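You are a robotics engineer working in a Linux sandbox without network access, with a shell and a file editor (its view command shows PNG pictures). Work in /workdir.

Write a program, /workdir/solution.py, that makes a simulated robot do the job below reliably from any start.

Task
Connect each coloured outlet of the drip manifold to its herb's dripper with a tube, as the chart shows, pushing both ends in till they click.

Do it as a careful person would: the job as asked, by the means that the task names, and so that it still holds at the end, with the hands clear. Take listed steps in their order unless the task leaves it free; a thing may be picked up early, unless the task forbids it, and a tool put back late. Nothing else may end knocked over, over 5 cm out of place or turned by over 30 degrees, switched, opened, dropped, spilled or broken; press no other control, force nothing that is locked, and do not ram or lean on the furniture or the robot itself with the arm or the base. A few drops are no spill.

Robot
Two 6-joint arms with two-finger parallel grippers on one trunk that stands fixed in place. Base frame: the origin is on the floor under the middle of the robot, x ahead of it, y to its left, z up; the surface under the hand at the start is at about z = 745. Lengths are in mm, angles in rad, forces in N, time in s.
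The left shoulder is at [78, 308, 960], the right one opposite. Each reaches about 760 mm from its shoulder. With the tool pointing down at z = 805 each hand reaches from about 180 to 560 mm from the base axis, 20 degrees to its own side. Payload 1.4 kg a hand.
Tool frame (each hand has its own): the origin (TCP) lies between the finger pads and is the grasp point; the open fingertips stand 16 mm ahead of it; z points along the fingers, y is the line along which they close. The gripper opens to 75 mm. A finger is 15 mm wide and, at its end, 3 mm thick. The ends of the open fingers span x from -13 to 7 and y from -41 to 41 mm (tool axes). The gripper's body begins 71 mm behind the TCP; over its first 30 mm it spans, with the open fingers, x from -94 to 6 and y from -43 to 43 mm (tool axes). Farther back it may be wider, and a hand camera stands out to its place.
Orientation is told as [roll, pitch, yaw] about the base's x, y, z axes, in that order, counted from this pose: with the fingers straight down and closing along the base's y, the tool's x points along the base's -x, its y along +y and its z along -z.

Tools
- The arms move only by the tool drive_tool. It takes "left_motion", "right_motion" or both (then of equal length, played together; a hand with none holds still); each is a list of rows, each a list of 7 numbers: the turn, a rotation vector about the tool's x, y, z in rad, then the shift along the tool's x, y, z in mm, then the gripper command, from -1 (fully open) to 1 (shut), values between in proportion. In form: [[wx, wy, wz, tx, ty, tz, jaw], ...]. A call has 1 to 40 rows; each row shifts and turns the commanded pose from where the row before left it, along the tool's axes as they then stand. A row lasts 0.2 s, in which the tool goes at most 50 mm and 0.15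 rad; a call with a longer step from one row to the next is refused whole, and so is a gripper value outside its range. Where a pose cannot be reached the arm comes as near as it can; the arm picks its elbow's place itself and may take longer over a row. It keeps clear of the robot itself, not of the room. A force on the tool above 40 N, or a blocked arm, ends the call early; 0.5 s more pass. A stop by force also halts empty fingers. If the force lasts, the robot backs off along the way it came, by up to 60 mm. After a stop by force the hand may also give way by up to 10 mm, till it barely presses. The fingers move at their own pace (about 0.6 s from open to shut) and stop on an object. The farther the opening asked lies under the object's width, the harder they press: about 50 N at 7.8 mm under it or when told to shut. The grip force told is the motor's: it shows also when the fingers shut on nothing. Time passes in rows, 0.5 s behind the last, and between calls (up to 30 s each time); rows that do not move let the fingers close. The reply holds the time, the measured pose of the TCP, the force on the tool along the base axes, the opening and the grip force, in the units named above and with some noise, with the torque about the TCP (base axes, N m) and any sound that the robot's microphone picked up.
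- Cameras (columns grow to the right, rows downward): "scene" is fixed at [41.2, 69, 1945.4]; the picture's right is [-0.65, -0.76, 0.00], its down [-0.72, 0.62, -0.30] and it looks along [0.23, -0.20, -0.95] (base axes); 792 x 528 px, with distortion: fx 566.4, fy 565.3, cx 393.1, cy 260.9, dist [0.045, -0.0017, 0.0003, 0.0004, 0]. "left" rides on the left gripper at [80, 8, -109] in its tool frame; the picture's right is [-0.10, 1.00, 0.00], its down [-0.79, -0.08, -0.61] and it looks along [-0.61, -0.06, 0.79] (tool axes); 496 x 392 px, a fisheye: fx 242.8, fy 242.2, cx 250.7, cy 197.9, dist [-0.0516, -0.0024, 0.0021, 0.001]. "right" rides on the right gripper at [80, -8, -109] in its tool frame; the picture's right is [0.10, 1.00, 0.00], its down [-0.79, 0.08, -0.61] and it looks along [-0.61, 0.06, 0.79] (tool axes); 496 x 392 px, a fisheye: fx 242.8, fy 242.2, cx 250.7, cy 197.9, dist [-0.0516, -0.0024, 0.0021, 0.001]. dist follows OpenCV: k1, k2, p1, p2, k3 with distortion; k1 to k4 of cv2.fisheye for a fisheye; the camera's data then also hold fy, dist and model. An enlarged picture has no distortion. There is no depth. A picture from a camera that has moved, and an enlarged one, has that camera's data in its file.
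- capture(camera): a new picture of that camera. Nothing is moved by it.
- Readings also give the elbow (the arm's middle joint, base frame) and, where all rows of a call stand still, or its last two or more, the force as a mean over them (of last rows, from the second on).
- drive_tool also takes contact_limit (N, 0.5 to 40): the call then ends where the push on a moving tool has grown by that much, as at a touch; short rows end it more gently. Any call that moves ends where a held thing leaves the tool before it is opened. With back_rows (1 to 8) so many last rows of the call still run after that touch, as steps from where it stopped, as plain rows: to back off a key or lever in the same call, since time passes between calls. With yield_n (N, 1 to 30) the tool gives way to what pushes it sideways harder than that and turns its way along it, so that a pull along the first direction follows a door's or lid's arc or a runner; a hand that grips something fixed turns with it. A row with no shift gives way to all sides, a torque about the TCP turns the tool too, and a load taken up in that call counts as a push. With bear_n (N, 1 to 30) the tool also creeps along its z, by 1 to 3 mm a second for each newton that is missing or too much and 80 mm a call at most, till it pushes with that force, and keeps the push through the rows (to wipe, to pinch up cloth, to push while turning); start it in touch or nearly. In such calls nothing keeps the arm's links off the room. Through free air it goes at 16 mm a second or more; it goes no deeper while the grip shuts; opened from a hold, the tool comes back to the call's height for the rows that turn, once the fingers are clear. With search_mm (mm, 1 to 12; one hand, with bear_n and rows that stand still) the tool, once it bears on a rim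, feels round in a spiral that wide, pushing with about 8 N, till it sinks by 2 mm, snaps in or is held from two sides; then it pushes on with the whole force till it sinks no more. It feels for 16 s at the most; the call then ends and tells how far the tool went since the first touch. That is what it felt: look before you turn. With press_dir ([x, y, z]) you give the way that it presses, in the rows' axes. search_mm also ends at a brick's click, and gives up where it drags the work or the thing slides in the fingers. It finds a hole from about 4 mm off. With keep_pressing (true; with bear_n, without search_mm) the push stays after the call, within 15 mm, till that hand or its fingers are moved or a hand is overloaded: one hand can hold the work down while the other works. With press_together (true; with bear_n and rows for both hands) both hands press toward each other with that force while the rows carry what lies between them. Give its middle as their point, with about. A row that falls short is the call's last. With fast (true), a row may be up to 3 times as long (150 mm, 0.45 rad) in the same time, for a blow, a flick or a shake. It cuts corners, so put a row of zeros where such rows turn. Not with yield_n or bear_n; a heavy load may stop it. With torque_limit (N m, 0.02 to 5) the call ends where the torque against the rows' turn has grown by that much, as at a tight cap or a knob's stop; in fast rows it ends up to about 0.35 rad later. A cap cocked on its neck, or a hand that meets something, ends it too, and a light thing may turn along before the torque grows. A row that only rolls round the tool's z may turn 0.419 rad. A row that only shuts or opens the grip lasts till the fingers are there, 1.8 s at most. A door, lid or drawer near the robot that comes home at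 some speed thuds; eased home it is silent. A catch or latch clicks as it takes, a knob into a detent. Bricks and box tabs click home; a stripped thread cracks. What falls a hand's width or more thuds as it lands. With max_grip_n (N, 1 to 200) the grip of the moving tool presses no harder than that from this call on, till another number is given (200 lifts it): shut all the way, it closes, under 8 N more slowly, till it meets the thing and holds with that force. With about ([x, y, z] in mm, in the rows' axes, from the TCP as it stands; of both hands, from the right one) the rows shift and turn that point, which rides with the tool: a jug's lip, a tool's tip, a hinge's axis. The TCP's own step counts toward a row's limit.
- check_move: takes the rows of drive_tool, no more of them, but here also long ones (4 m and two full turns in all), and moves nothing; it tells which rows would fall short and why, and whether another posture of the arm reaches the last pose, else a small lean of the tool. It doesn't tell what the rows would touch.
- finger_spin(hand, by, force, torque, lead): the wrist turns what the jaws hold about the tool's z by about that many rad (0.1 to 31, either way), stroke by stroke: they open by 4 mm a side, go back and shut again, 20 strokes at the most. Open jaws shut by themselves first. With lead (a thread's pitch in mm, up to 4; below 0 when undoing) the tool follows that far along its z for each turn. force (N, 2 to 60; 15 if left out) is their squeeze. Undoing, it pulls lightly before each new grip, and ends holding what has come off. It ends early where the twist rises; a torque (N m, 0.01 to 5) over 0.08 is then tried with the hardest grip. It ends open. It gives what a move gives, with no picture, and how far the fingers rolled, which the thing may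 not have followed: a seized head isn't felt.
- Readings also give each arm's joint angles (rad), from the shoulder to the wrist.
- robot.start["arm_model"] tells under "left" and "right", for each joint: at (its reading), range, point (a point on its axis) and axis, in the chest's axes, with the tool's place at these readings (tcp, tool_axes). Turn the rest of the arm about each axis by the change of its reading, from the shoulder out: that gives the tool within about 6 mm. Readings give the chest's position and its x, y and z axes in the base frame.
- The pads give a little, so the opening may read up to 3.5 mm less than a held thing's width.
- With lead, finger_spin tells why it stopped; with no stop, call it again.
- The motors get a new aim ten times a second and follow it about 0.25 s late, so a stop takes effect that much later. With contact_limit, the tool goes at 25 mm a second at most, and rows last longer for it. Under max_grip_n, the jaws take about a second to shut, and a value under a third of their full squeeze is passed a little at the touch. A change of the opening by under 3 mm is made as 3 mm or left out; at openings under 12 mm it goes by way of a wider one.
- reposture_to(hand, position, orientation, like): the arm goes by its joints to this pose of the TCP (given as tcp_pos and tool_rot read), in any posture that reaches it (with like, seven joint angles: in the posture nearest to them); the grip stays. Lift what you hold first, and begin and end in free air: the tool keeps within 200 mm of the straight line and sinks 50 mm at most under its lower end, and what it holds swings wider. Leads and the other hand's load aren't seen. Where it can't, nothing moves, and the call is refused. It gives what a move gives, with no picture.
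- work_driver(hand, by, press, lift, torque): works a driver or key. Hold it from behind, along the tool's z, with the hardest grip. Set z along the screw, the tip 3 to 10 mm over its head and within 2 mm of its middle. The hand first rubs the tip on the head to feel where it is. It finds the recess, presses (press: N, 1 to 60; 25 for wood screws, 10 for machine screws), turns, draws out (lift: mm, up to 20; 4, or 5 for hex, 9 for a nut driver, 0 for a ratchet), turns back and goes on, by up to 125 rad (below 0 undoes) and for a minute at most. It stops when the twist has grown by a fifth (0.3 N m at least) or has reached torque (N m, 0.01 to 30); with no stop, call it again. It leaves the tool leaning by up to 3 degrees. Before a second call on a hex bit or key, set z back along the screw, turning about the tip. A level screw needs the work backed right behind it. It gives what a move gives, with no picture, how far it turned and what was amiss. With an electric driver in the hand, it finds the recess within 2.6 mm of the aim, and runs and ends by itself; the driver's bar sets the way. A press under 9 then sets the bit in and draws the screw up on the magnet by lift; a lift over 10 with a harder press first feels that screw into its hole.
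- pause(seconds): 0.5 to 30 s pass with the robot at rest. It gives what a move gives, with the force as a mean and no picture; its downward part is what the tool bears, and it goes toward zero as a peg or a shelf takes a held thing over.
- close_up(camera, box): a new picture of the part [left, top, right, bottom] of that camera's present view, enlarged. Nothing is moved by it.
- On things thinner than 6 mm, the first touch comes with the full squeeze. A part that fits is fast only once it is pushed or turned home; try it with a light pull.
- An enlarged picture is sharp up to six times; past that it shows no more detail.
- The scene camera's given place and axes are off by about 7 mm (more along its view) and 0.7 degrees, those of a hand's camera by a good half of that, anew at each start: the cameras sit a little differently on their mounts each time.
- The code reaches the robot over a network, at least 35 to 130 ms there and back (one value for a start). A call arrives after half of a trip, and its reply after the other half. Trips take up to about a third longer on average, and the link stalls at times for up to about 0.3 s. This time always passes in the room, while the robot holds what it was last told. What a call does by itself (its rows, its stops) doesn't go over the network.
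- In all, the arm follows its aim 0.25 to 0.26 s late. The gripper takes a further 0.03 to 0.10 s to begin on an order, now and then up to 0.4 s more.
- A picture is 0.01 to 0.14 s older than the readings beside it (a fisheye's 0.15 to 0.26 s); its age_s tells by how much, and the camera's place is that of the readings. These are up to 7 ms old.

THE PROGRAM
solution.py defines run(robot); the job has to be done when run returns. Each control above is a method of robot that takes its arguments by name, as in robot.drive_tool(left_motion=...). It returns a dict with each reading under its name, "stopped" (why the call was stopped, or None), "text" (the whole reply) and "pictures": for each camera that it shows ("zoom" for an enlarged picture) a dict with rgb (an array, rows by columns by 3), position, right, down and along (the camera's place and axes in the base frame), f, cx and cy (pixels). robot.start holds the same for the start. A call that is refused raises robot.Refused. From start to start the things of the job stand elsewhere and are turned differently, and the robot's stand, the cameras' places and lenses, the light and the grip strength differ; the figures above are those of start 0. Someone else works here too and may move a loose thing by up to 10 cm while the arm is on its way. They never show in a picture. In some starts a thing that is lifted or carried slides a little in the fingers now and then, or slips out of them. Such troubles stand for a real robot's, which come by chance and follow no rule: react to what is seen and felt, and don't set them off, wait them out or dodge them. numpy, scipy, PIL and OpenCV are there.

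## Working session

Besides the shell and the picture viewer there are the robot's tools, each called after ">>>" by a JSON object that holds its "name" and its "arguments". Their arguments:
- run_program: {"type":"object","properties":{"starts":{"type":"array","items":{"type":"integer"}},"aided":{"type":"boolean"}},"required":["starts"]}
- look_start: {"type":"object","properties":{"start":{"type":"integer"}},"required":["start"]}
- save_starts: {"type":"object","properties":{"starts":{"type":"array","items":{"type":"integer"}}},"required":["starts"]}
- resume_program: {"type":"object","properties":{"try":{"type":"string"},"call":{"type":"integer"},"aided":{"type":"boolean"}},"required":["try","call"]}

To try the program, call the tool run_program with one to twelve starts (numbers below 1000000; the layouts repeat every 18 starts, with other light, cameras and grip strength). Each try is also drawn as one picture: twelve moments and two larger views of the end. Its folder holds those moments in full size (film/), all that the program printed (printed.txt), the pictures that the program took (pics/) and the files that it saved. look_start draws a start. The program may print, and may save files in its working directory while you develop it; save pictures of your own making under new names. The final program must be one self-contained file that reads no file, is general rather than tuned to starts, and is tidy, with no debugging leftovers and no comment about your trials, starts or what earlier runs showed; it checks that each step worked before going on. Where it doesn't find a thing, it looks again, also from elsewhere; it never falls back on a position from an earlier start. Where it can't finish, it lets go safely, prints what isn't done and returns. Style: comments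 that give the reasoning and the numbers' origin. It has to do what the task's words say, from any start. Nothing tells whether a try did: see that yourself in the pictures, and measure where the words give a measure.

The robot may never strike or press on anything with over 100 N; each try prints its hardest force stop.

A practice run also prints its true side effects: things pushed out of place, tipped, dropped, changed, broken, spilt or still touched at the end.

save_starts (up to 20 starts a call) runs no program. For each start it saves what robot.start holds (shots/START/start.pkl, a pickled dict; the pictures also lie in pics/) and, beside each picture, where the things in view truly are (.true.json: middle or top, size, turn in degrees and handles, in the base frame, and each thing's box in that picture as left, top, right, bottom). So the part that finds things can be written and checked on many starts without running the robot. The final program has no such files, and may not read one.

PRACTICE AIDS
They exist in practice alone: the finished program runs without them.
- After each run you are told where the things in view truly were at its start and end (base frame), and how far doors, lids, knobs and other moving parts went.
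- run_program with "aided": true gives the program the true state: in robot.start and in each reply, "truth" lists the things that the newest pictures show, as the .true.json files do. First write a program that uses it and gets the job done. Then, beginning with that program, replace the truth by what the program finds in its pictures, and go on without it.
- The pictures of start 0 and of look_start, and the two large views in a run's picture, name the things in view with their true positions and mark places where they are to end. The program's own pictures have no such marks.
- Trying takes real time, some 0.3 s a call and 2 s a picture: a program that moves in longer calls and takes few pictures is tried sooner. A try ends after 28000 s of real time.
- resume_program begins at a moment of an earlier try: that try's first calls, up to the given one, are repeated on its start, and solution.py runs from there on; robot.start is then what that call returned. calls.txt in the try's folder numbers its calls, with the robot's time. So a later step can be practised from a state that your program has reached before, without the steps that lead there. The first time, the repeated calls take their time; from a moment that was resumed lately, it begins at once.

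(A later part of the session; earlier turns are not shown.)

```bash
cd /workdir; wc src/*.py; cat src/g_room.py src/h_plan.py
```

```text
   134    694   5029 src/a_geom.py
    74    477   3916 src/b_cam.py
   104    660   4797 src/c_fit.py
   140    990   7441 src/d_rig.py
   323   2303  17050 src/e_conn.py
   131    925   7128 src/e_read.py
   258   1633  12960 src/f_arm.py
   143   1073   7589 src/g_room.py
   326   2640  18443 src/h_plan.py
   226   1713  13843 src/i_steps.py
   264   1987  16403 src/j_plug.py
   404   2496  21877 src/k_job.py
    78    633   5177 src/z_dbg.py
  2605  18224 141653 total


# ---------------------------------------------------------------- what the hand has to keep clear of

@functools.lru_cache
def hand_shape(opening):
    """Balls (centre in tool axes, radius) that outline the hand, so close that no socket fits between them.

    The fingers' outline was measured in pictures; the body's size is the data sheet's.
    """
    back = lambda z: np.interp(z, [-53, 16], [-94, -8])
    outline = [(x, z) for z in np.linspace(16, -53, 6) for x in np.linspace(back(z), 7, 2 - int(back(z) / 16))[1:]] \
        + [(back(z), z) for z in np.linspace(16, -53, 14)]
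    fingers = [[x, side * (opening / 2 + finger_thickness(z)), z, 0] for side in (-1, 1) for x, z in outline]
    body = [[x, y, z, 0] for x in np.linspace(-94, 6, 7) for y in np.linspace(-43, 43, 6) for z in (-71, -101)
            if z == -71 or abs(y) == 43 or x in (-94, 6)]
    camera = [[20, 0, -108, 8], [40, 0, -108, 8], [60, 0, -110, 8], [86, 0, -122, 20]]
    wrist = [[-44, 0, -125, 35], [*WRIST, 40]]
    balls = np.array(fingers + body + camera + wrist, float)
    return balls[:, :3], balls[:, 3]


SIGHT_LINE = np.linspace([80, 0, -109], [8, 0, 28], 6)      # from the camera to a held connector's tip


def outside(*excess):
    """Distance to a box or cylinder from how far a point exceeds it in each of its directions; negative inside."""
    excess = np.array(np.broadcast_arrays(*excess))
    return np.linalg.norm(np.maximum(excess, 0), axis=0) + np.minimum(excess.max(0), 0)


def between(value, low, high):
    return np.maximum(low - value, value - high)


def body_distance(points):
    """Distance to the robot's base plate and the arms' columns, sized by where check_move stops the hand."""
    x, y, z = points.T
    plate = outside(x - 163, np.abs(y) - 441, between(z, 809, 859))
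    from_axis = np.hypot(x - 60, np.abs(y) - 300)
    return np.min([plate, outside(from_axis - 110, between(z, 830, 868)), outside(from_axis - 64, between(z, 830, 985))], 0)


def rig_distance(points, filled, spared=None):
    """Distance of points in the rig's frame to manifold, planter, plants, plugs and all sockets but the spared one."""
    x, y, z = points.T
    pipe = outside(np.hypot(x, z - 24) - np.where(np.abs(y) > 193, 17.5, 14.5), between(y, -232, 262))
    feet = outside(np.abs(x) - 31, between(np.abs(y), 193, 215), z - 8)
    walls = np.maximum(between(x, 72, 232), np.abs(y) - 275)
    planter = np.minimum(outside(walls, z - 70), outside(between(walls, -10, 0), z - 80))
    plants = outside(between(x, 162, 232), np.abs(y) - 255, z - 148)
    apart = np.hypot(x - SOCKETS[:, :1], y - SOCKETS[:, 1:2])
    sockets = outside(apart - 12.3, z - SOCKETS[:, 2:])[np.arange(len(SOCKETS)) != spared]
    plugs = outside(apart - BODY_RADIUS, z - SOCKETS[:, 2:] - BODY_LENGTH)[sorted(filled)]
    return np.min([pipe, feet, planter, plants, *sockets, *plugs], 0)


def chart_distance(points):
    """Distance of points in the chart's frame to its board and the stand behind that."""
    return outside((points - DOTS[0]) @ cross(CHART_DOWN, CHART_RIGHT), between(points[:, 1], -300, 130), points[:, 2] - 275)


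def arch_distance(points, pair):
    """Distance of points in the rig's frame to where the arch between two plugs may be, or the room under it.

    The tube leaves both plugs straight up, but the arch may lean to either side, mostly by less than 25 degrees.
    """
    a, b = SOCKETS[list(pair)] + UP * BODY_LENGTH
    span, along = norm((b - a)[:2]), unit((b - a) * [1, 1, 0])
    s = np.linspace(0, 1, 20)
    blend, rise = s * s * (3 - 2 * s), 215 - 0.55 * norm(b - a)
    x, z = (points - a) @ along, points[:, 2]
    height = np.interp(x, span * blend, a[2] + (b[2] - a[2]) * blend + 3 * s * (1 - s) * rise)
    sway = np.tan(25 * DEG) * np.clip(z - np.interp(x, [0, span], [a[2], b[2]]), 0, 0.75 * rise)
    return outside(np.abs((points - a) @ cross(UP, along)) - sway, between(x, 0, span), z - height)


def chord_distance(points, pairs):
    """Level distance of points in the rig's frame to the nearest line between the sockets of one of the pairs."""
    lines = [np.linspace(*SOCKETS[list(pair), :2], 12) for pair in pairs] or [np.full((1, 2), 1e4)]
    return np.linalg.norm(np.atleast_2d(points)[:, None, :2] - np.vstack(lines), axis=2).min(1)


def tightness(value, least, ample):
    """A cost: nothing from ample on, 1 at least, and prohibitive below that."""
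    return np.inf if value < least else (max(ample - value, 0) / (ample - least)) ** 2


class Room:
    """What stands on the table, and what it costs an arm to take a pose among it."""

    def __init__(self, calibration, chart=None, pairs=(), filled=()):
        self.calibration, self.pairs, self.filled = calibration, list(pairs), set(filled)
        self.chart = chart      # in the rig's frame
        self.failures = []      # tool poses in which something has just gone wrong

    @property
    def joined(self):
        return [pair for pair in self.pairs if self.filled.issuperset(pair)]

    def changed(self, filled=(), emptied=()):
        """The room as it will be with these sockets filled and these emptied."""
        return Room(self.calibration, self.chart, self.pairs, self.filled.union(filled) - set(emptied))

    def free_sockets(self):
        return [i for i in range(len(SOCKETS)) if i not in self.filled]

    def posture_cost(self, arm, q):
        """Nearness of these joint readings to the joints' limits and to the robot's body, which it avoids as if the
        fingers were wide open."""
        cost = tightness(arm.kin.margin(q), 0.02, 0.2) if q is not None else np.inf
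        if cost < np.inf:
            centres, radii = hand_shape(75.)
            tcp, R, joints, _ = arm.kin.chain(q)
            clear = body_distance(np.vstack([centres @ R.T + tcp, joints[3]])) - np.r_[radii, 40]
            cost += tightness(clear.min(), 2, 16)
        return cost

    def arch_cost(self, placement, opening):
        """The fingers may push an arch aside. But the camera's stalk would hook it, and it may hide the socket."""
        centres, radii = hand_shape(opening)
        points = placement(np.vstack([centres, SIGHT_LINE]))
        clear = np.min([arch_distance(points, pair) for pair in self.joined], 0) - np.r_[radii, [0] * len(SIGHT_LINE)]
        among, in_sight = np.split(np.clip((15 - clear) / 25, 0, 1), [len(centres)])
        camera = centres[:, 0] > 10
        return 3 * among[~camera].mean() + 5 * among[camera].max() ** 2 + 1.5 * in_sight.mean()

    def cost(self, arm, pose, opening, socket=None, spare=0.):
        """At a socket the fingertips' place is known best, so there they may come nearer to things than the rest."""
        cost = self.posture_cost(arm, arm.joints_for(pose))
        if cost < np.inf:
            centres, radii = hand_shape(opening)
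            placement = self.calibration.rig().inverse() @ pose
            points = placement(centres)
            clear = rig_distance(points, self.filled, socket) + (1 if socket is None else 5) * (centres[:, 2] > 0)
            if self.chart:
                clear = np.minimum(clear, chart_distance(self.chart.inverse()(points)) - 15)
            cost += 2 * tightness((clear - radii).min() - spare, 3, 14)
            cost += tightness((points[:, 2] - radii)[centres[:, 2] < -20].min(), 6, 24)
            cost += self.arch_cost(placement, opening) if self.joined and cost < np.inf else 0
            for other in self.failures:
                cost += 1.5 * (norm(pose.t - other.t) < 40) * np.exp(-(norm(rotvec(pose.R.T @ other.R)) / 0.45) ** 2)
        return cost


# ---------------------------------------------------------------- choosing grasps

GRASP_SLANT = 72 * DEG      # with less, the palm meets the table or the tube's arch
PUSH_SLANT = 29 * DEG       # with less, the palm kinks the tube; with more, the push bends the soft wrist
MOST_SLANT = 42 * DEG
PUSHES = (15., 22., 29., 35.)      # the tightest fit takes about 25 N, friction some more; the arm stops at 40 N
HELD_WIDTH = 13.
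TUBE_SPAN = 320.            # between the faces of a loose tube's connectors
# A tube that is plugged in at one end arches over and comes down about this far away, its free connector leaning
# so far from the vertical (outlet, dripper).
SPAN, LANDING_TILT = (250., 228.), (56 * DEG, 42 * DEG)
FRONT = -92.                # the table's edge lies 110 mm or more before the manifold
AZIMUTHS = np.arange(-180, 180, 5) * DEG

Grasp = namedtuple('Grasp', 'R opening back')           # back: how far behind the connector's face the pads close
Stand = namedtuple('Stand', 'socket yaw azimuth')       # azimuth: where the tube leads from the hand


def cheapest(options, *stages):
    """Of options (cost, choice), the one that costs least with each stage's cost added. Later stages are the dearer
    ones to reckon and are skipped where an option has lost already."""
    best = (np.inf, None)
    for cost, choice in sorted(options, key=lambda option: option[0]):
        for stage in stages:
            cost += stage(choice) if cost < best[0] else 0
        if cost < best[0]:
            best = cost, choice
    return best


def grasp_pose(connector, grasp):
    """The tool pose of this grasp, as low as the table lets the fingertips get."""
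    pose = Pose(connector([0, 0, -grasp.back]) - grasp.R @ PINCH, grasp.R)
    return raised(pose, max(0., TABLE - pose(hand_shape(grasp.opening)[0])[:, 2].min()))


def shallowness(connector, grasp):
    """How far the table keeps the middle of the pads above the connector's axis."""
    return grasp_pose(connector, grasp)(PINCH)[2] - connector([0, 0, -grasp.back])[2]


def cheapest_grasp(room, arm, connector, options):
    """Options are (cost, (roll, twist, slant, opening, back)). The hand may be rolled about the connector's axis,
    and twisted about its own: closing turns the connector into line."""
    @functools.lru_cache
    def build(option):
        roll, twist, slant, opening, back = option
        R = rot(connector.z * roll) @ tool_axes(azimuth_of(-connector.z), slant - tilt_of(connector)) @ rot(UP * twist)
        return Grasp(R, opening, back), grasp_pose(connector, Grasp(R, opening, back))

    def in_view(option):      # the base plate must not hide the connector, nor must it be seen end-on
        sight = np.linspace(build(option)[1](arm.mount.t), connector(TIP), 24)
        return tightness(body_distance(sight).min(), 3, 15) + 2 * tightness(angle_between(sight[1] - sight[0], connector.z), 0.4, 0.8)

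    cost, option = cheapest(options, lambda o: 0 if arm.margin(build(o)[1]) > 0 else np.inf,
                            lambda o: 3 * tightness(-shallowness(connector, build(o)[0]), -10, -3), in_view,
                            lambda o: room.cost(arm, build(o)[1], o[3]),
                            lambda o: 0.3 * room.posture_cost(arm, arm.joints_for(raised(build(o)[1], 45))))
    return cost, option and build(option)[0]


def awkwardness(tilt, roll, twist, opening):
    """A roll lifts one finger off a connector that lies flat; a twisted hand needs a wider opening."""
    return (roll * np.sin(tilt) ** 3 / (22 * DEG)) ** 2 + (roll / (80 * DEG)) ** 2 + (twist / (20 * DEG)) ** 2 \
        + (0.3 + abs(twist) / (15 * DEG)) * (opening < 30)


def best_grasp(room, arm, connector, coarse=False):
    """The least cost at which this arm can take the connector for plugging, and the grasp for that."""
    tilt = tilt_of(connector)
    rolls = np.arange(-60, 61, 30 if coarse else 15) * DEG
    twists = [0.] if coarse else np.array([0, -14, 14, -28, 28]) * DEG
    slants = [s for s in np.arange(28, 93, 8) * DEG if -30 * DEG < s - tilt < 40 * DEG]
    back = lambda twist: OVERHANG - abs(twist) / (14 * DEG)      # turned into line, it ends up farther out
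    options = [(awkwardness(tilt, roll, twist, opening) + ((slant - GRASP_SLANT) / (25 * DEG)) ** 2,
                (roll, twist, slant, opening, back(twist)))
               for roll, twist, slant, opening in itertools.product(rolls, twists, slants, (34., 23.))]
    best = cheapest_grasp(room, arm, connector, [option for option in options if option[0] < 4])
    return best if best[0] < 4.5 else (np.inf, None)


def any_grasp(room, arm, connector):
    """Like best_grasp, but just for moving the connector to a better place: at any slant, either way round, and if
    need be by the tube behind it."""
    tilt = tilt_of(connector)
    options = [(awkwardness(tilt, roll, twist, opening) + (lean / (40 * DEG)) ** 2 + about / 6 + (back > BODY_LENGTH),
                (roll, twist + about, tilt + lean, opening, back))
               for roll, twist, about, lean, opening, back in itertools.product(
                   np.arange(-45, 46, 15) * DEG, np.array([0, -20, 20, -35, 35]) * DEG, (0, np.pi),
                   np.arange(-72, 49, 12) * DEG, (34., 23.), (13., 48.)) if abs(lean) < 50 * DEG]
    return cheapest_grasp(room, arm, connector, [option for option in options if option[0] < 6])


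def holds_well(held, slack=0.):
    """Once pivoted, the face has to clear the fingertips (10 mm) while the pads hold more than the tapered tail."""
    overhang = overhang_of(held) + offset_of(held) * np.sin(slant_of(held) - PUSH_SLANT)
    return 12.5 - 0.5 * slack < overhang < 20.5 + slack and -4 - slack < offset_of(held) < 5 + slack


# ---------------------------------------------------------------- choosing how to stand at a socket

def plug_pose(top, yaw, held, height=-SPIGOT_LENGTH):
    """The tool pose that holds the connector upright with its tip this high over a socket's top."""
    R = tool_axes(yaw, slant_of(held))
    R = turn_onto(R @ held.z, -UP) @ R
    return Pose(top + UP * height - R @ held(TIP), R)


def pushing_cost(room, arm, socket, pose, force, at):
    """The cost of a pose at a socket. The command leads it by the joints' give and has to be allowed as well, and so
    has the pose from which the hand comes down. A stretched arm is soft and rubs hard in its joints."""
    cost = room.cost(arm, pose, 26., socket)
    if cost < np.inf:
        q = arm.joints_for(pose)
        cost += 0.5 * room.posture_cost(arm, q + arm.bracing(q, force, at))
        cost += 0.3 * room.posture_cost(arm, arm.joints_for(raised(pose, 26)))
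        cost += (max(norm((pose.t - arm.kin.base)[:2]) - 480, 0) / 70) ** 2
    return cost


def best_plugging(room, arm, stands, slant=None):
    """Of stands (cost, stand), the one in which a connector is best pushed home: cost, stand and slant.

    Unless the slant is given, it is still to be set by pivoting, which ends some degrees off.
    """
    def push(choice, off=0.):
        stand, held = choice[0], held_as(choice[1] + off)
        pose = plug_pose(room.calibration.rig()(SOCKETS[stand.socket]), stand.yaw, held)
        return pushing_cost(room, arm, stand.socket, pose, -UP * PUSHES[-2], held(TIP))

    slants = PUSH_SLANT + np.array([0, 6, -8, -16, -25, -35]) * DEG if slant is None else [slant]
    offs = [lambda choice, off=off: 0.2 * min(push(choice, off * DEG), 3.) for off in (7, -7) if slant is None]
    own = lambda s: (max(s - PUSH_SLANT, 0) / (12 * DEG)) ** 2 + (min(s - PUSH_SLANT, 0) / (20 * DEG)) ** 2 * (slant is None)
    cost, choice = cheapest([(cost + own(s), (stand, s)) for cost, stand in stands for s in slants], push, *offs)
    return cost, *(choice or (None, None))


def best_pivoting(room, arm, stands, slant, wanted):
    """Of stands (cost, stand), the one in which a connector is best pivoted to the wanted slant: cost, stand and
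    the hand's lean. The spigot should start about 40 degrees off the vertical at most, or it may jam."""
    def pivot(choice, ahead, height):
        (socket, yaw, _), R = choice[0], tool_axes(choice[0].yaw, choice[1])
        pose = Pose(room.calibration.rig()(SOCKETS[socket]) + way * ahead * heading(yaw) + height * UP - R @ PINCH, R)
        return 0.7 * pushing_cost(room, arm, socket, pose, -7 * way * heading(yaw), PINCH)

    way = np.sign(slant - wanted)
    liked = float(np.clip(slant - 40 * DEG, wanted, 45 * DEG)) if way > 0 else wanted
    options = [(cost + (change / (10 * DEG)) ** 2, (stand, liked + change))
               for cost, stand in stands for change in np.array([0, 6, -6, 12, -12]) * DEG]
    # The pads begin the swing 32 mm beside the socket's middle and end it 9 mm beside it.
    cost, choice = cheapest(options, lambda choice: pivot(choice, 9, 21), lambda choice: pivot(choice, 32, 15))
    return cost, *(choice or (None, None))


def tube_needed(room, first, socket, yaw):
    """How much tube it takes from the plug at first to a hand at the socket; from 265 mm on it is taut.

    The tube leaves the fingers about 70 mm from the socket on the palm's side, and bends with a radius of about 18 mm.
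    """
    back = room.calibration.rig().R @ (SOCKETS[first] - SOCKETS[socket])
    ahead, aside = back @ heading(yaw) - 70, abs(back @ heading(yaw + np.pi / 2)) - 18
    return 30 + np.hypot(np.hypot(ahead, aside), back[2]) + 18 * np.arctan2(max(aside, 0), ahead)


def tethered_stands(room, first, socket):
    """Stands for the free end of a tube that is plugged in at first. The tube leaves the hand on the palm's side;
    with the palm turned from the plug, it has to go round the hand."""
    back = azimuth_of(room.calibration.rig().R @ (SOCKETS[first] - SOCKETS[socket]))
    return [((turn / (100 * DEG)) ** 4 + 0.2 * (turn / (80 * DEG)) ** 2
             + 2 * tightness(-tube_needed(room, first, socket, back + turn), -262, -205), Stand(socket, back + turn, back))
            for turn in np.arange(-140, 141, 10) * DEG]


def tethered_stations(room, first):
    """Stands for pivoting such a free end at any free socket. In a light grip, the tube should neither be bent
    sharply nor drag over an arch."""
    stations = []
    for socket in room.free_sockets():
        line = np.linspace(SOCKETS[first], SOCKETS[socket], 10)
        cost = 2.5 * tightness(norm(line[-1] - line[0]), 60, 125) + 0.7 * (chord_distance(line, room.joined).min() < 12)
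        stations += [(cost + own + 0.5 * ((stand.yaw - stand.azimuth) / (60 * DEG)) ** 2, stand)
                     for own, stand in tethered_stands(room, first, socket)[::2]]
    return stations


def finishing_cost(room, arm, first, second):
    """What it costs this arm to pivot the free end of the tube at first and to plug it in at second."""
    cost = best_plugging(room, arm, tethered_stands(room, first, second))[0]
    return cost + best_pivoting(room, arm, tethered_stations(room, first), GRASP_SLANT, PUSH_SLANT)[0] if cost < np.inf else cost


# ---------------------------------------------------------------- choosing where a tube comes to lie

def flat_at(point, azimuth):
    """A connector lying on the table with its tube toward the azimuth."""
    return placed([point[0], point[1], TABLE + BODY_RADIUS], -heading(azimuth))


def landing(room, socket, azimuth):
    """How the free connector comes to rest when the tube is laid from this socket toward the azimuth."""
    tilt = LANDING_TILT[socket >= COUNT]
    axis = np.sin(tilt) * heading(azimuth) - np.cos(tilt) * UP
    face = room.calibration.rig()(SOCKETS[socket]) + SPAN[socket >= COUNT] * heading(azimuth)
    return placed([face[0], face[1], TABLE + resting_height(axis)], axis)


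def is_clear(room, connector, by=0.):
    points = room.calibration.rig().inverse()(connector([TIP, TAIL / 2, TAIL * 1.4]))
    return rig_distance(points, room.filled).min() > by


def lands_freely(room, connector):
    """On bare table, between its edge and the planter's back."""
    return FRONT < room.calibration.rig().inverse()(connector(TIP))[0] < 228 and is_clear(room, connector, 8)


def landing_costs(room, arms, first, second):
    """For each of the azimuths in which the free end may lie: what it costs to take it there and to plug it in."""
    finishing = {arm: finishing_cost(room, arm, first, second) for arm in arms}
    least, costs = min(finishing.values()), np.full(len(AZIMUTHS), np.inf)
    for i, azimuth in enumerate(AZIMUTHS):
        free_end = landing(room, first, azimuth)
        if least < np.inf and lands_freely(room, free_end):
            costs[i] = cheapest([(cost, arm) for arm, cost in finishing.items()],
                                lambda arm: best_grasp(room, arm, free_end, coarse=True)[0])[0]
    return np.minimum(costs, least + 7)      # from elsewhere it can be moved, with some risk


def laying_costs(room, socket):
    """For each of the azimuths: the cost of setting a hanging end down that way and drawing the tube to the socket.

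    That line should lead away from the arches, or the hand drags one along, and end on bare table.
    """
    costs = []
    for azimuth in AZIMUTHS:
        line = SOCKETS[socket] + np.outer(np.arange(0, 301, 30), room.calibration.rig().R.T @ heading(azimuth))
        clear = chord_distance(line, room.joined)
        costs.append((max(min(clear[0], 75) + 15 - clear[1:].min(), 0) / 15) ** 2 + (max(FRONT - line[-1, 0], 0) / 25) ** 2
                     + 1.5 * (rig_distance(line[-1:] * [1, 1, 0] + 20 * UP, ())[0] < 0) + 3 * (line[-1, 0] > 250))
    return np.array(costs)


def with_laying_reach(room, arm, stands):
    """The stands with what it costs this arm to reach out till the hanging end, 120 mm from the hand, is set down."""
    def cost(socket, yaw, azimuth):
        out = (room.calibration.rig()(SOCKETS[socket]) + 290 * heading(azimuth) - 120 * heading(yaw) - arm.kin.base)[:2]
        return 3 * tightness(-norm(out), -660, -530) + 2 * tightness(-abs(wrap(yaw - azimuth_of(out))), -150 * DEG, -105 * DEG)
    return [(own + cost(*stand), stand) for own, stand in stands if cost(*stand) < np.inf]


def trailing_stands(socket, costs_at):
    """For each yaw, the stand with the best azimuth for a loose tube; costs_at(turns) gives each azimuth's cost."""
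    stands = []
    for yaw in AZIMUTHS[::2]:
        turns = wrap(yaw - AZIMUTHS)
        costs = costs_at(turns) + (turns / (50 * DEG)) ** 2 + np.where(np.abs(turns) > 66 * DEG, np.inf, 0)
        stands.append((float(costs.min()), Stand(socket, yaw, AZIMUTHS[costs.argmin()])))
    return stands


def loose_stations(room, arm):
    """Stands for pivoting a loose tube's connector at any free socket."""
    stations = []
    for socket in room.free_sockets():
        laying = laying_costs(room, socket)
        stations += [option for option in trailing_stands(socket, lambda turns: laying)[::2] if option[0] < 4]
    return with_laying_reach(room, arm, stations)


def starting_stands(room, socket, landings):
    """Stands for a tube's first end, each behind the cost of what follows from it (landings, by azimuth)."""
    def costs_at(turns):
        # The tube's stiffness draws the free end about a third of the way to the hand's yaw, give or take 6 degrees.
        misses = wrap(AZIMUTHS - (AZIMUTHS + 0.35 * turns)[:, None]) / (6 * DEG + 0.05 * np.abs(turns)[:, None])
        shares = np.exp(-0.5 * misses ** 2)
        return laying + shares @ np.minimum(landings, 1e3) / shares.sum(1)

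    laying = laying_costs(room, socket)
    return [option for option in trailing_stands(socket, costs_at) if option[0] < 100]


def starting_cost(room, arm, stands):
    """What it costs this arm to pivot a loose tube's connector, to plug it in one of these stands, and all the rest."""
    return best_plugging(room, arm, with_laying_reach(room, arm, stands))[0] \
        + best_pivoting(room, arm, loose_stations(room, arm), GRASP_SLANT, PUSH_SLANT)[0]


def leaving_slant(held):
    """The slant with which the tube leaves the hand: where the connector's is small, the palm turns it aside."""
    slant = slant_of(held)
    return slant if slant < -25 * DEG else max(slant, 55 * DEG)


def release_pose(bed, held, turn, lean):
    """The tool pose that holds the connector just over the bed, with the tube leading the same way."""
    R = tool_axes(azimuth_of(-bed.z) + turn + np.pi * (leaving_slant(held) < 0), lean)
    lowest = min((R @ held(TIP))[2], (R @ held(TAIL))[2], (R @ held.t)[2] - BODY_RADIUS, (R @ PINCH)[2] - 10)
    return Pose([*(bed.t - R @ held.t)[:2], TABLE + 4 - lowest], R)


def best_release(room, arm, held, beds, *stages):
    """Of beds (cost, connector pose), the one in which the held connector is best let go, and the tool pose for it."""
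    options = [(cost + (turn / (30 * DEG)) ** 2 + ((abs(slant_of(held) - lean) - tilt_of(bed)) / (50 * DEG)) ** 2,
                (bed, release_pose(bed, held, turn, lean)))
               for (cost, bed), turn, lean in itertools.product(beds, np.array([0, -25, 25, -50, 50]) * DEG,
                                                                np.array([-25, -10, 10, 30]) * DEG)]
    return cheapest(options, lambda choice: room.cost(arm, choice[1], 30.), *stages)[1] or (None, None)


def best_bed(room, arm, arms, held, others):
    """Where to put down a loose tube so that one of its ends can be taken well: the bed of the held end and the
    tool pose to let go in."""
    rig, beds, near_ends = room.calibration.rig(), [], {}
    for x, y, side, azimuth in itertools.product((-50, 0, 50), (320, 370, 420), (-1, 1), np.arange(-80, 81, 20) * DEG):
        near = flat_at(rig([x, side * y, 0]), azimuth)
        far = flat_at(near.t + TUBE_SPAN * heading(azimuth), azimuth + np.pi)
        tube = rig.inverse()(np.linspace(near.t, far.t, 11))
        cost = (azimuth / (60 * DEG)) ** 2 + sum(norm(c.t - near.t) < 45 for c in others) \
            + tightness(rig_distance(tube, room.filled).min(), -30, 20) + max(0., np.abs(tube[:, 1]).max() - 480) / 50
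        for bed, doubt in ((near, 0), (far, 1)):      # the end that hangs comes down less surely
            beds.append((cost + doubt + norm(bed.t - arm.pose.t) / 400, bed))
            near_ends[bed] = near
    taking = functools.lru_cache(lambda near: min(best_grasp(room, other, near, coarse=True)[0] for other in arms))
    return best_release(room, arm, held, [bed for bed in beds if bed[0] < 8], lambda choice: taking(near_ends[choice[0]]))
```

```bash
cd /workdir; cat src/i_steps.py
```

```text
# ---------------------------------------------------------------- travelling, looking and taking

CLEAR_HEIGHT = TABLE + 250      # over the arches of plugged tubes


class Handling:
    """Travelling, looking, and taking and putting down connectors."""

    def __init__(self, robot):
        self.robot, self.arms = robot, [Arm(robot, hand) for hand in HANDS]
        self.room, self.working = None, None
        self.loose = []          # connectors of loose tubes, as last seen
        self.held = None         # the connector in the working hand, in tool axes
        self.attempt = None      # the tool pose that is to be avoided for a while if the present step fails

    @property
    def rig(self):
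        return self.room.calibration.rig()

    def note_failure(self):
        self.room.failures += [self.attempt] if self.attempt else []
        self.attempt = None

    def above(self, arm, pose, height):
        """The pose lifted to about this height. As far as the arm needs it, the fingers tip outward, and failing that
        the pose stays lower or comes nearer."""
        q, out = arm.joints_for(pose), unit((pose(WRIST) - arm.kin.base) * [1, 1, 0])
        least = 0.06 if q is None else np.clip(arm.kin.margin(q) - 0.01, 0.02, 0.06)
        options = itertools.product(np.arange(0, 73, 6) * DEG, range(0, 181, 30), (0, 30, 60, 100, -30))
        for tip, lower, nearer in sorted(options, key=lambda o: o[0] / (65 * DEG) + o[1] / 30 + abs(o[2]) / 28):
            high = Pose([*(pose.t - nearer * out)[:2], max(height - lower, pose.t[2])], rot(cross(out, UP) * tip) @ pose.R)
            if arm.margin(high) > least and self.room.posture_cost(arm, arm.joints_for(high)) < 1.5:
                return high
        return pose

    def lift(self, arm, by):
        arm.move(self.above(arm, arm.pose, arm.pose.t[2] + by), speed=15, free=False)

    def travel(self, arm, goal, height=CLEAR_HEIGHT):
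        """Up, over and down to the goal. The other arm is parked first."""
        if self.working not in (None, arm):
            self.park(self.working)
        self.working = arm
        near = norm((goal.t - arm.pose.t)[:2]) < 60 and norm(rotvec(goal.R.T @ arm.pose.R)) < 0.8
        arm.move(*([] if near else [self.above(arm, arm.pose, height), self.above(arm, goal, height)]), goal)

    def park(self, arm):
        arm.move(self.above(arm, arm.pose, CLEAR_HEIGHT), Pose(*arm.kin.pose(PARKED)))
        self.working = None

    def look_at(self, target, yaw, distance=260., arm=None):
        """A picture of this place from near this yaw, with the calibration refreshed by it, and the arm that took it."""
        likeliest = arm or self.arms[int(target[1] < 0)]
        poses = []
        for turn, lean, more in itertools.product(np.arange(-100, 101, 20) * DEG, np.arange(-20, 41, 10) * DEG, (0, 50)):
            R = tool_axes(yaw + turn, lean)      # the target shows beside the fingers
            poses.append(((turn / (60 * DEG)) ** 2 + ((lean + 10 * DEG) / (35 * DEG)) ** 2 + more / 100,
                          Pose(target - R @ (likeliest.mount.t + (distance + more) * unit([-0.2, 0, 1])), R)))
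        for arm in sorted(self.arms, key=lambda other: other is not likeliest):
            in_view = lambda pose: 3 * (body_distance(np.linspace(pose(arm.mount.t), target, 24)).min() < 5)
            pose = cheapest(poses, lambda pose: self.room.cost(arm, pose, 75., spare=12), in_view)[1]
            if pose:
                arm.jaw = JAW_OPEN
                self.travel(arm, pose)
                view = arm.look()
                r = arm.sight_rig(view)
                note('zone', view, rig=r)  #dbg
                return arm, view
        raise Trouble('there is no pose to look from')

    def connectors_in(self, arm, view, wanted):
        """The connectors in this picture that are not plugged in; wanted tests a rough position beforehand."""
        plugs, fits = [placed(self.rig(SOCKETS[i]), -UP) for i in self.room.filled], []
        for spot in teal_spots(view):
            at_spot = lambda c: norm(view.project(middle_of(c)) - spot) < 7 * view.pixels_per_mm(c.t)
            if any(map(at_spot, plugs + distinct(view, fits))):
                continue
            connector, merit = connector_on_table(view, spot)
            if wanted(connector.t) and merit > 0.15:
                zoom = arm.look_closely(middle_of(connector), 45)
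                new = [(c, merit) for c, merit in fits_in(zoom, arm.hides()) if merit > 0.45 and zoom.shows(c([TIP, TAIL])).all()]
                fits += [(lowered(view, c) if is_clear(self.room, c) else c, merit) for c, merit in new]
                note('zoom', zoom, conns=distinct(zoom, new))  #dbg
        return distinct(view, fits, plugs)

    def see_resting(self, arm, connector):
        """A close look at a connector that should still be about where it was."""
        view = arm.look_closely(connector([TIP, TAIL]), 22)
        change = lambda c: norm(c.t - connector.t) / 100 + angle_between(c.z, connector.z) / 3
        found, merit = max(fits_in(view, arm.hides(), [connector]), key=lambda fit: fit[1] - change(fit[0]))
        note('rest', view, conn=found, tool=arm.pose, w=arm.width); print(f'  rest q {merit:.2f} tilt {tilt_of(found) / DEG:.0f} az {azimuth_of(found.z) / DEG:.0f}', self.rig.inverse()(found([0, 0, -10])), self.robot.near(found.t))  #dbg
        is_plug = any(norm(found.t - self.rig(SOCKETS[i])) < 12 and tilt_of(found) < 25 * DEG for i in self.room.filled)
        if merit < 0.3 or norm(found.t - connector.t) > 45 or is_plug:
            raise Trouble('the connector is not where it was seen')
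        return found

    def see_held(self, arm, guesses, top=None):
        """Looks how the connector sits in the hand. Returns the picture, which also shows a socket's top if given."""
        if arm.width < 9:
            raise Trouble('the connector is not in the hand')
        points = (arm.pose @ guesses[0])([TIP, TAIL])
        view = arm.look_closely(points if top is None else np.vstack([points, top, top - UP * 14]), 9)
        # A socket's hole looks just like the tip, so the tip counts only while it is seen well beside that.
        with_tip = top is None or angle_between(points[0] - view.position, top - view.position) > 3.5 * DEG
        held, quality = fit_held(view, arm.pose, guesses, arm.hides(), with_tip)
        c = arm.pose @ held; print(f'  held slant {slant_of(held) / DEG:.1f} lat {held.z[1] / DEG:.1f} face', held.t, f'over {overhang_of(held):.1f} q {quality:.2f} tilt {tilt_of(c) / DEG:.1f} w {arm.width}', self.robot.near(c.t))  #dbg
        if top is None or quality < 0.3: note('held', view, conn=c, tool=arm.pose, w=arm.width)  #dbg
        if quality < 0.25 and top is None:
            raise Trouble('the connector cannot be seen in the hand')
        self.held = held if quality > 0.3 else guesses[0]      # at a socket, another tube may cover it
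        return view

    def reach_for(self, arm, connector, grasp):
        """Brings the open fingers down around a connector. The hand may nudge the tube on the way, so it looks again.

        A connector that lies flat is only held well if the fingertips press on the table.
        """
        lead = np.zeros(3)
        for lift in (12, 5, 5):
            pose = grasp_pose(connector, grasp)
            arm.settle(raised(pose, lift), 1.5)
            down = Pose(pose.t + lead - UP, pose.R)
            arm.move(down, down, speed=8, free=False, force=-UP * 3. * (shallowness(connector, grasp) > 0.1), at=PINCH)
            lead += 0.7 * np.clip(pose(PINCH) - arm.pose(PINCH), -4, 4) * [1, 1, 0]
            connector = self.see_resting(arm, connector)
            miss = grasp_pose(connector, grasp)(PINCH) - arm.pose(PINCH)
            print(f'  miss {miss @ connector.z:.1f}', miss @ pose.R, arm.force)  #dbg
            if abs(miss @ connector.z) < 2 + 6 * (grasp.back > BODY_LENGTH) and norm(miss) < 4.5 + grasp.back / 16:
                break
        if norm(miss) > 8 + grasp.back / 16:
            raise Trouble('the hand does not get down to the connector')
        return connector

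    def take(self, arm, connector, for_plugging=True, is_meant=None):
        """Picks up a connector that was seen a moment ago; unless it is for plugging, any hold will do.

        is_meant tests, from close by, that it is the right one.
        """
        grasp = None
        for height in (60., 22.):
            grasp = (best_grasp if for_plugging else any_grasp)(self.room, arm, connector)[1] or grasp
            if grasp is None:
                raise Trouble('the connector cannot be reached')
            h = Pose(0 * UP, grasp.R).inverse() @ connector; print(f'  grasp slant {slant_of(h) / DEG:.0f} twist {h.z[1] / DEG:.0f} roll {grasp.R[2, 1] / DEG:.0f} lean {lean_of(grasp.R) / DEG:.0f} open {grasp.opening:.0f} back {grasp.back:.0f}')  #dbg
            self.attempt, arm.jaw = grasp_pose(connector, grasp), jaw_for(grasp.opening)
            self.travel(arm, self.above(arm, self.attempt, self.attempt.t[2] + height))
            connector = self.see_resting(arm, connector)
            if is_meant and not is_meant(connector):
                self.loose.append(connector)
                raise Trouble('this connector belongs to another tube')
        for _ in range(3):
            connector = self.reach_for(arm, connector, grasp)
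            seen = arm.pose.inverse() @ connector
            guesses = [held_as(slant_of(seen) + off * DEG, overhang_of(seen)) for off in (0, 10, -10)]
            arm.grip(JAW_SHUT, max_grip_n=200 if grasp.back < BODY_LENGTH else 25)
            self.held = guesses[0]
            if for_plugging and abs(arm.width - HELD_WIDTH) < 2:      # else a tube lies between pad and connector
                self.see_held(arm, guesses)
            fitting = abs(arm.width - HELD_WIDTH) < 2 and (holds_well(self.held) or not for_plugging)
            if fitting or (grasp.back > BODY_LENGTH and 1.5 < arm.width < 7):
                self.attempt = None
                return self.lift(arm, 35)
            say('  REGRASP', arm.width, self.robot.n)  #dbg
            self.held = None
            arm.grip(jaw_for(grasp.opening))
            connector = self.see_resting(arm, connector)
        raise Trouble('the fingers get no good hold')

    def let_go(self, arm):
        self.held = None
        arm.grip(jaw_for(26))
        self.lift(arm, 60)

    def lower_toward(self, arm, goal, azimuth, reach):
        """Carries a loose tube to the goal so that it trails from there toward the azimuth.

        The hanging end is set down up to reach mm away, a bit too far, and drawn in: that leaves the tube straight.
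        The tube has to leave the hand well off the vertical meanwhile, or it may flop to any side.
        """
        slant, leaving = abs(slant_of(self.held)) / DEG, -held_as(leaving_slant(self.held)).z
        R = goal.R @ rot(EY * max(0., lean_of(goal.R) - max(leaving_slant(self.held) - 55 * DEG, 0)))
        # So far the hanging end is out and down from the hand; a part of the tube lies between the fingers.
        hangs_out, hangs_down = np.interp(slant, [30, 75], [100, 150]), np.interp(slant, [20, 75], [210, 250])
        options = []
        for out in np.arange(reach, 100, -20):
            most = np.arccos(np.clip((FRONT - self.rig.inverse()(goal.t)[0]) / out, -1, 1))      # to stay over the table
            spot = np.array([*(goal.t + out * heading(np.clip(wrap(azimuth), -most, most)))[:2], TABLE + hangs_down - 40])
            far = Pose(spot, R)
            for _ in range(3):
                far = self.above(arm, Pose(spot - hangs_out * unit(far.R @ leaving * [1, 1, 0]), R), spot[2] + 60)
            launch = far.R @ leaving * [1, 1, 0]
            miss = norm((far.t + hangs_out * unit(launch) - spot)[:2])
            cost = (reach - out) / 60 + miss / 25 + 2 * (norm(launch) < 0.4)
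            options.append((cost, far))
            if cost < (reach - out) / 60 + 0.2:
                break
        far = cheapest(options, lambda pose: 0.1 * self.room.posture_cost(arm, arm.joints_for(pose)))[1] \
            or self.above(arm, Pose(goal.t, R), TABLE + hangs_down)
        way = self.rig.inverse()(np.linspace(arm.pose.t, far.t, 12))
        height = TABLE + hangs_down + (230 if chord_distance(way, self.room.joined).min() < 110 else 90)
        say(f'  lower out {out:.0f} height {height - TABLE:.0f} far', self.rig.inverse()(far.t), f'launch {norm(launch):.2f} {azimuth_of(launch) / DEG:.0f}')  #dbg
        arm.move(self.above(arm, arm.pose, height), self.above(arm, far, height), speed=30)
        arm.move(far, speed=15)
        self.robot.pause(seconds=1.)      # the tube stops swinging
        self.robot.hanging(arm)  #dbg
        halfway = Pose(goal.t + 0.4 * (far.t - goal.t) * [1, 1, 0], R)
        arm.move(self.above(arm, halfway, goal.t[2] + 65), raised(goal, 15), goal, speed=20)

    def swing(self, arm, first, goal):
        """Carries the free end of a tube that is plugged in at first to the goal, over the arches.

        The higher the hand goes, the nearer it has to stay to the plug, or the tube would pull on that.
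        """
        anchor = self.rig(SOCKETS[first] + UP * BODY_LENGTH)

        def aloft(pose, within, height):
            out = (pose.t - anchor) * [1, 1, 0]
            nearer = Pose(pose.t - unit(out) * max(0., norm(out) - within), pose.R)
            return self.above(arm, nearer if arm.margin(nearer) > 0.02 else pose, anchor[2] + height)

        way = self.rig.inverse()(np.linspace(arm.pose.t, goal.t, 12))
        within, height = (115, 170) if chord_distance(way, self.room.joined).min() < 30 else (150, 120)
        arm.move(aloft(arm.pose, 185, 85), aloft(arm.pose, within, height), aloft(goal, within, height),
                 aloft(goal, 185, 85), goal, speed=25)
```

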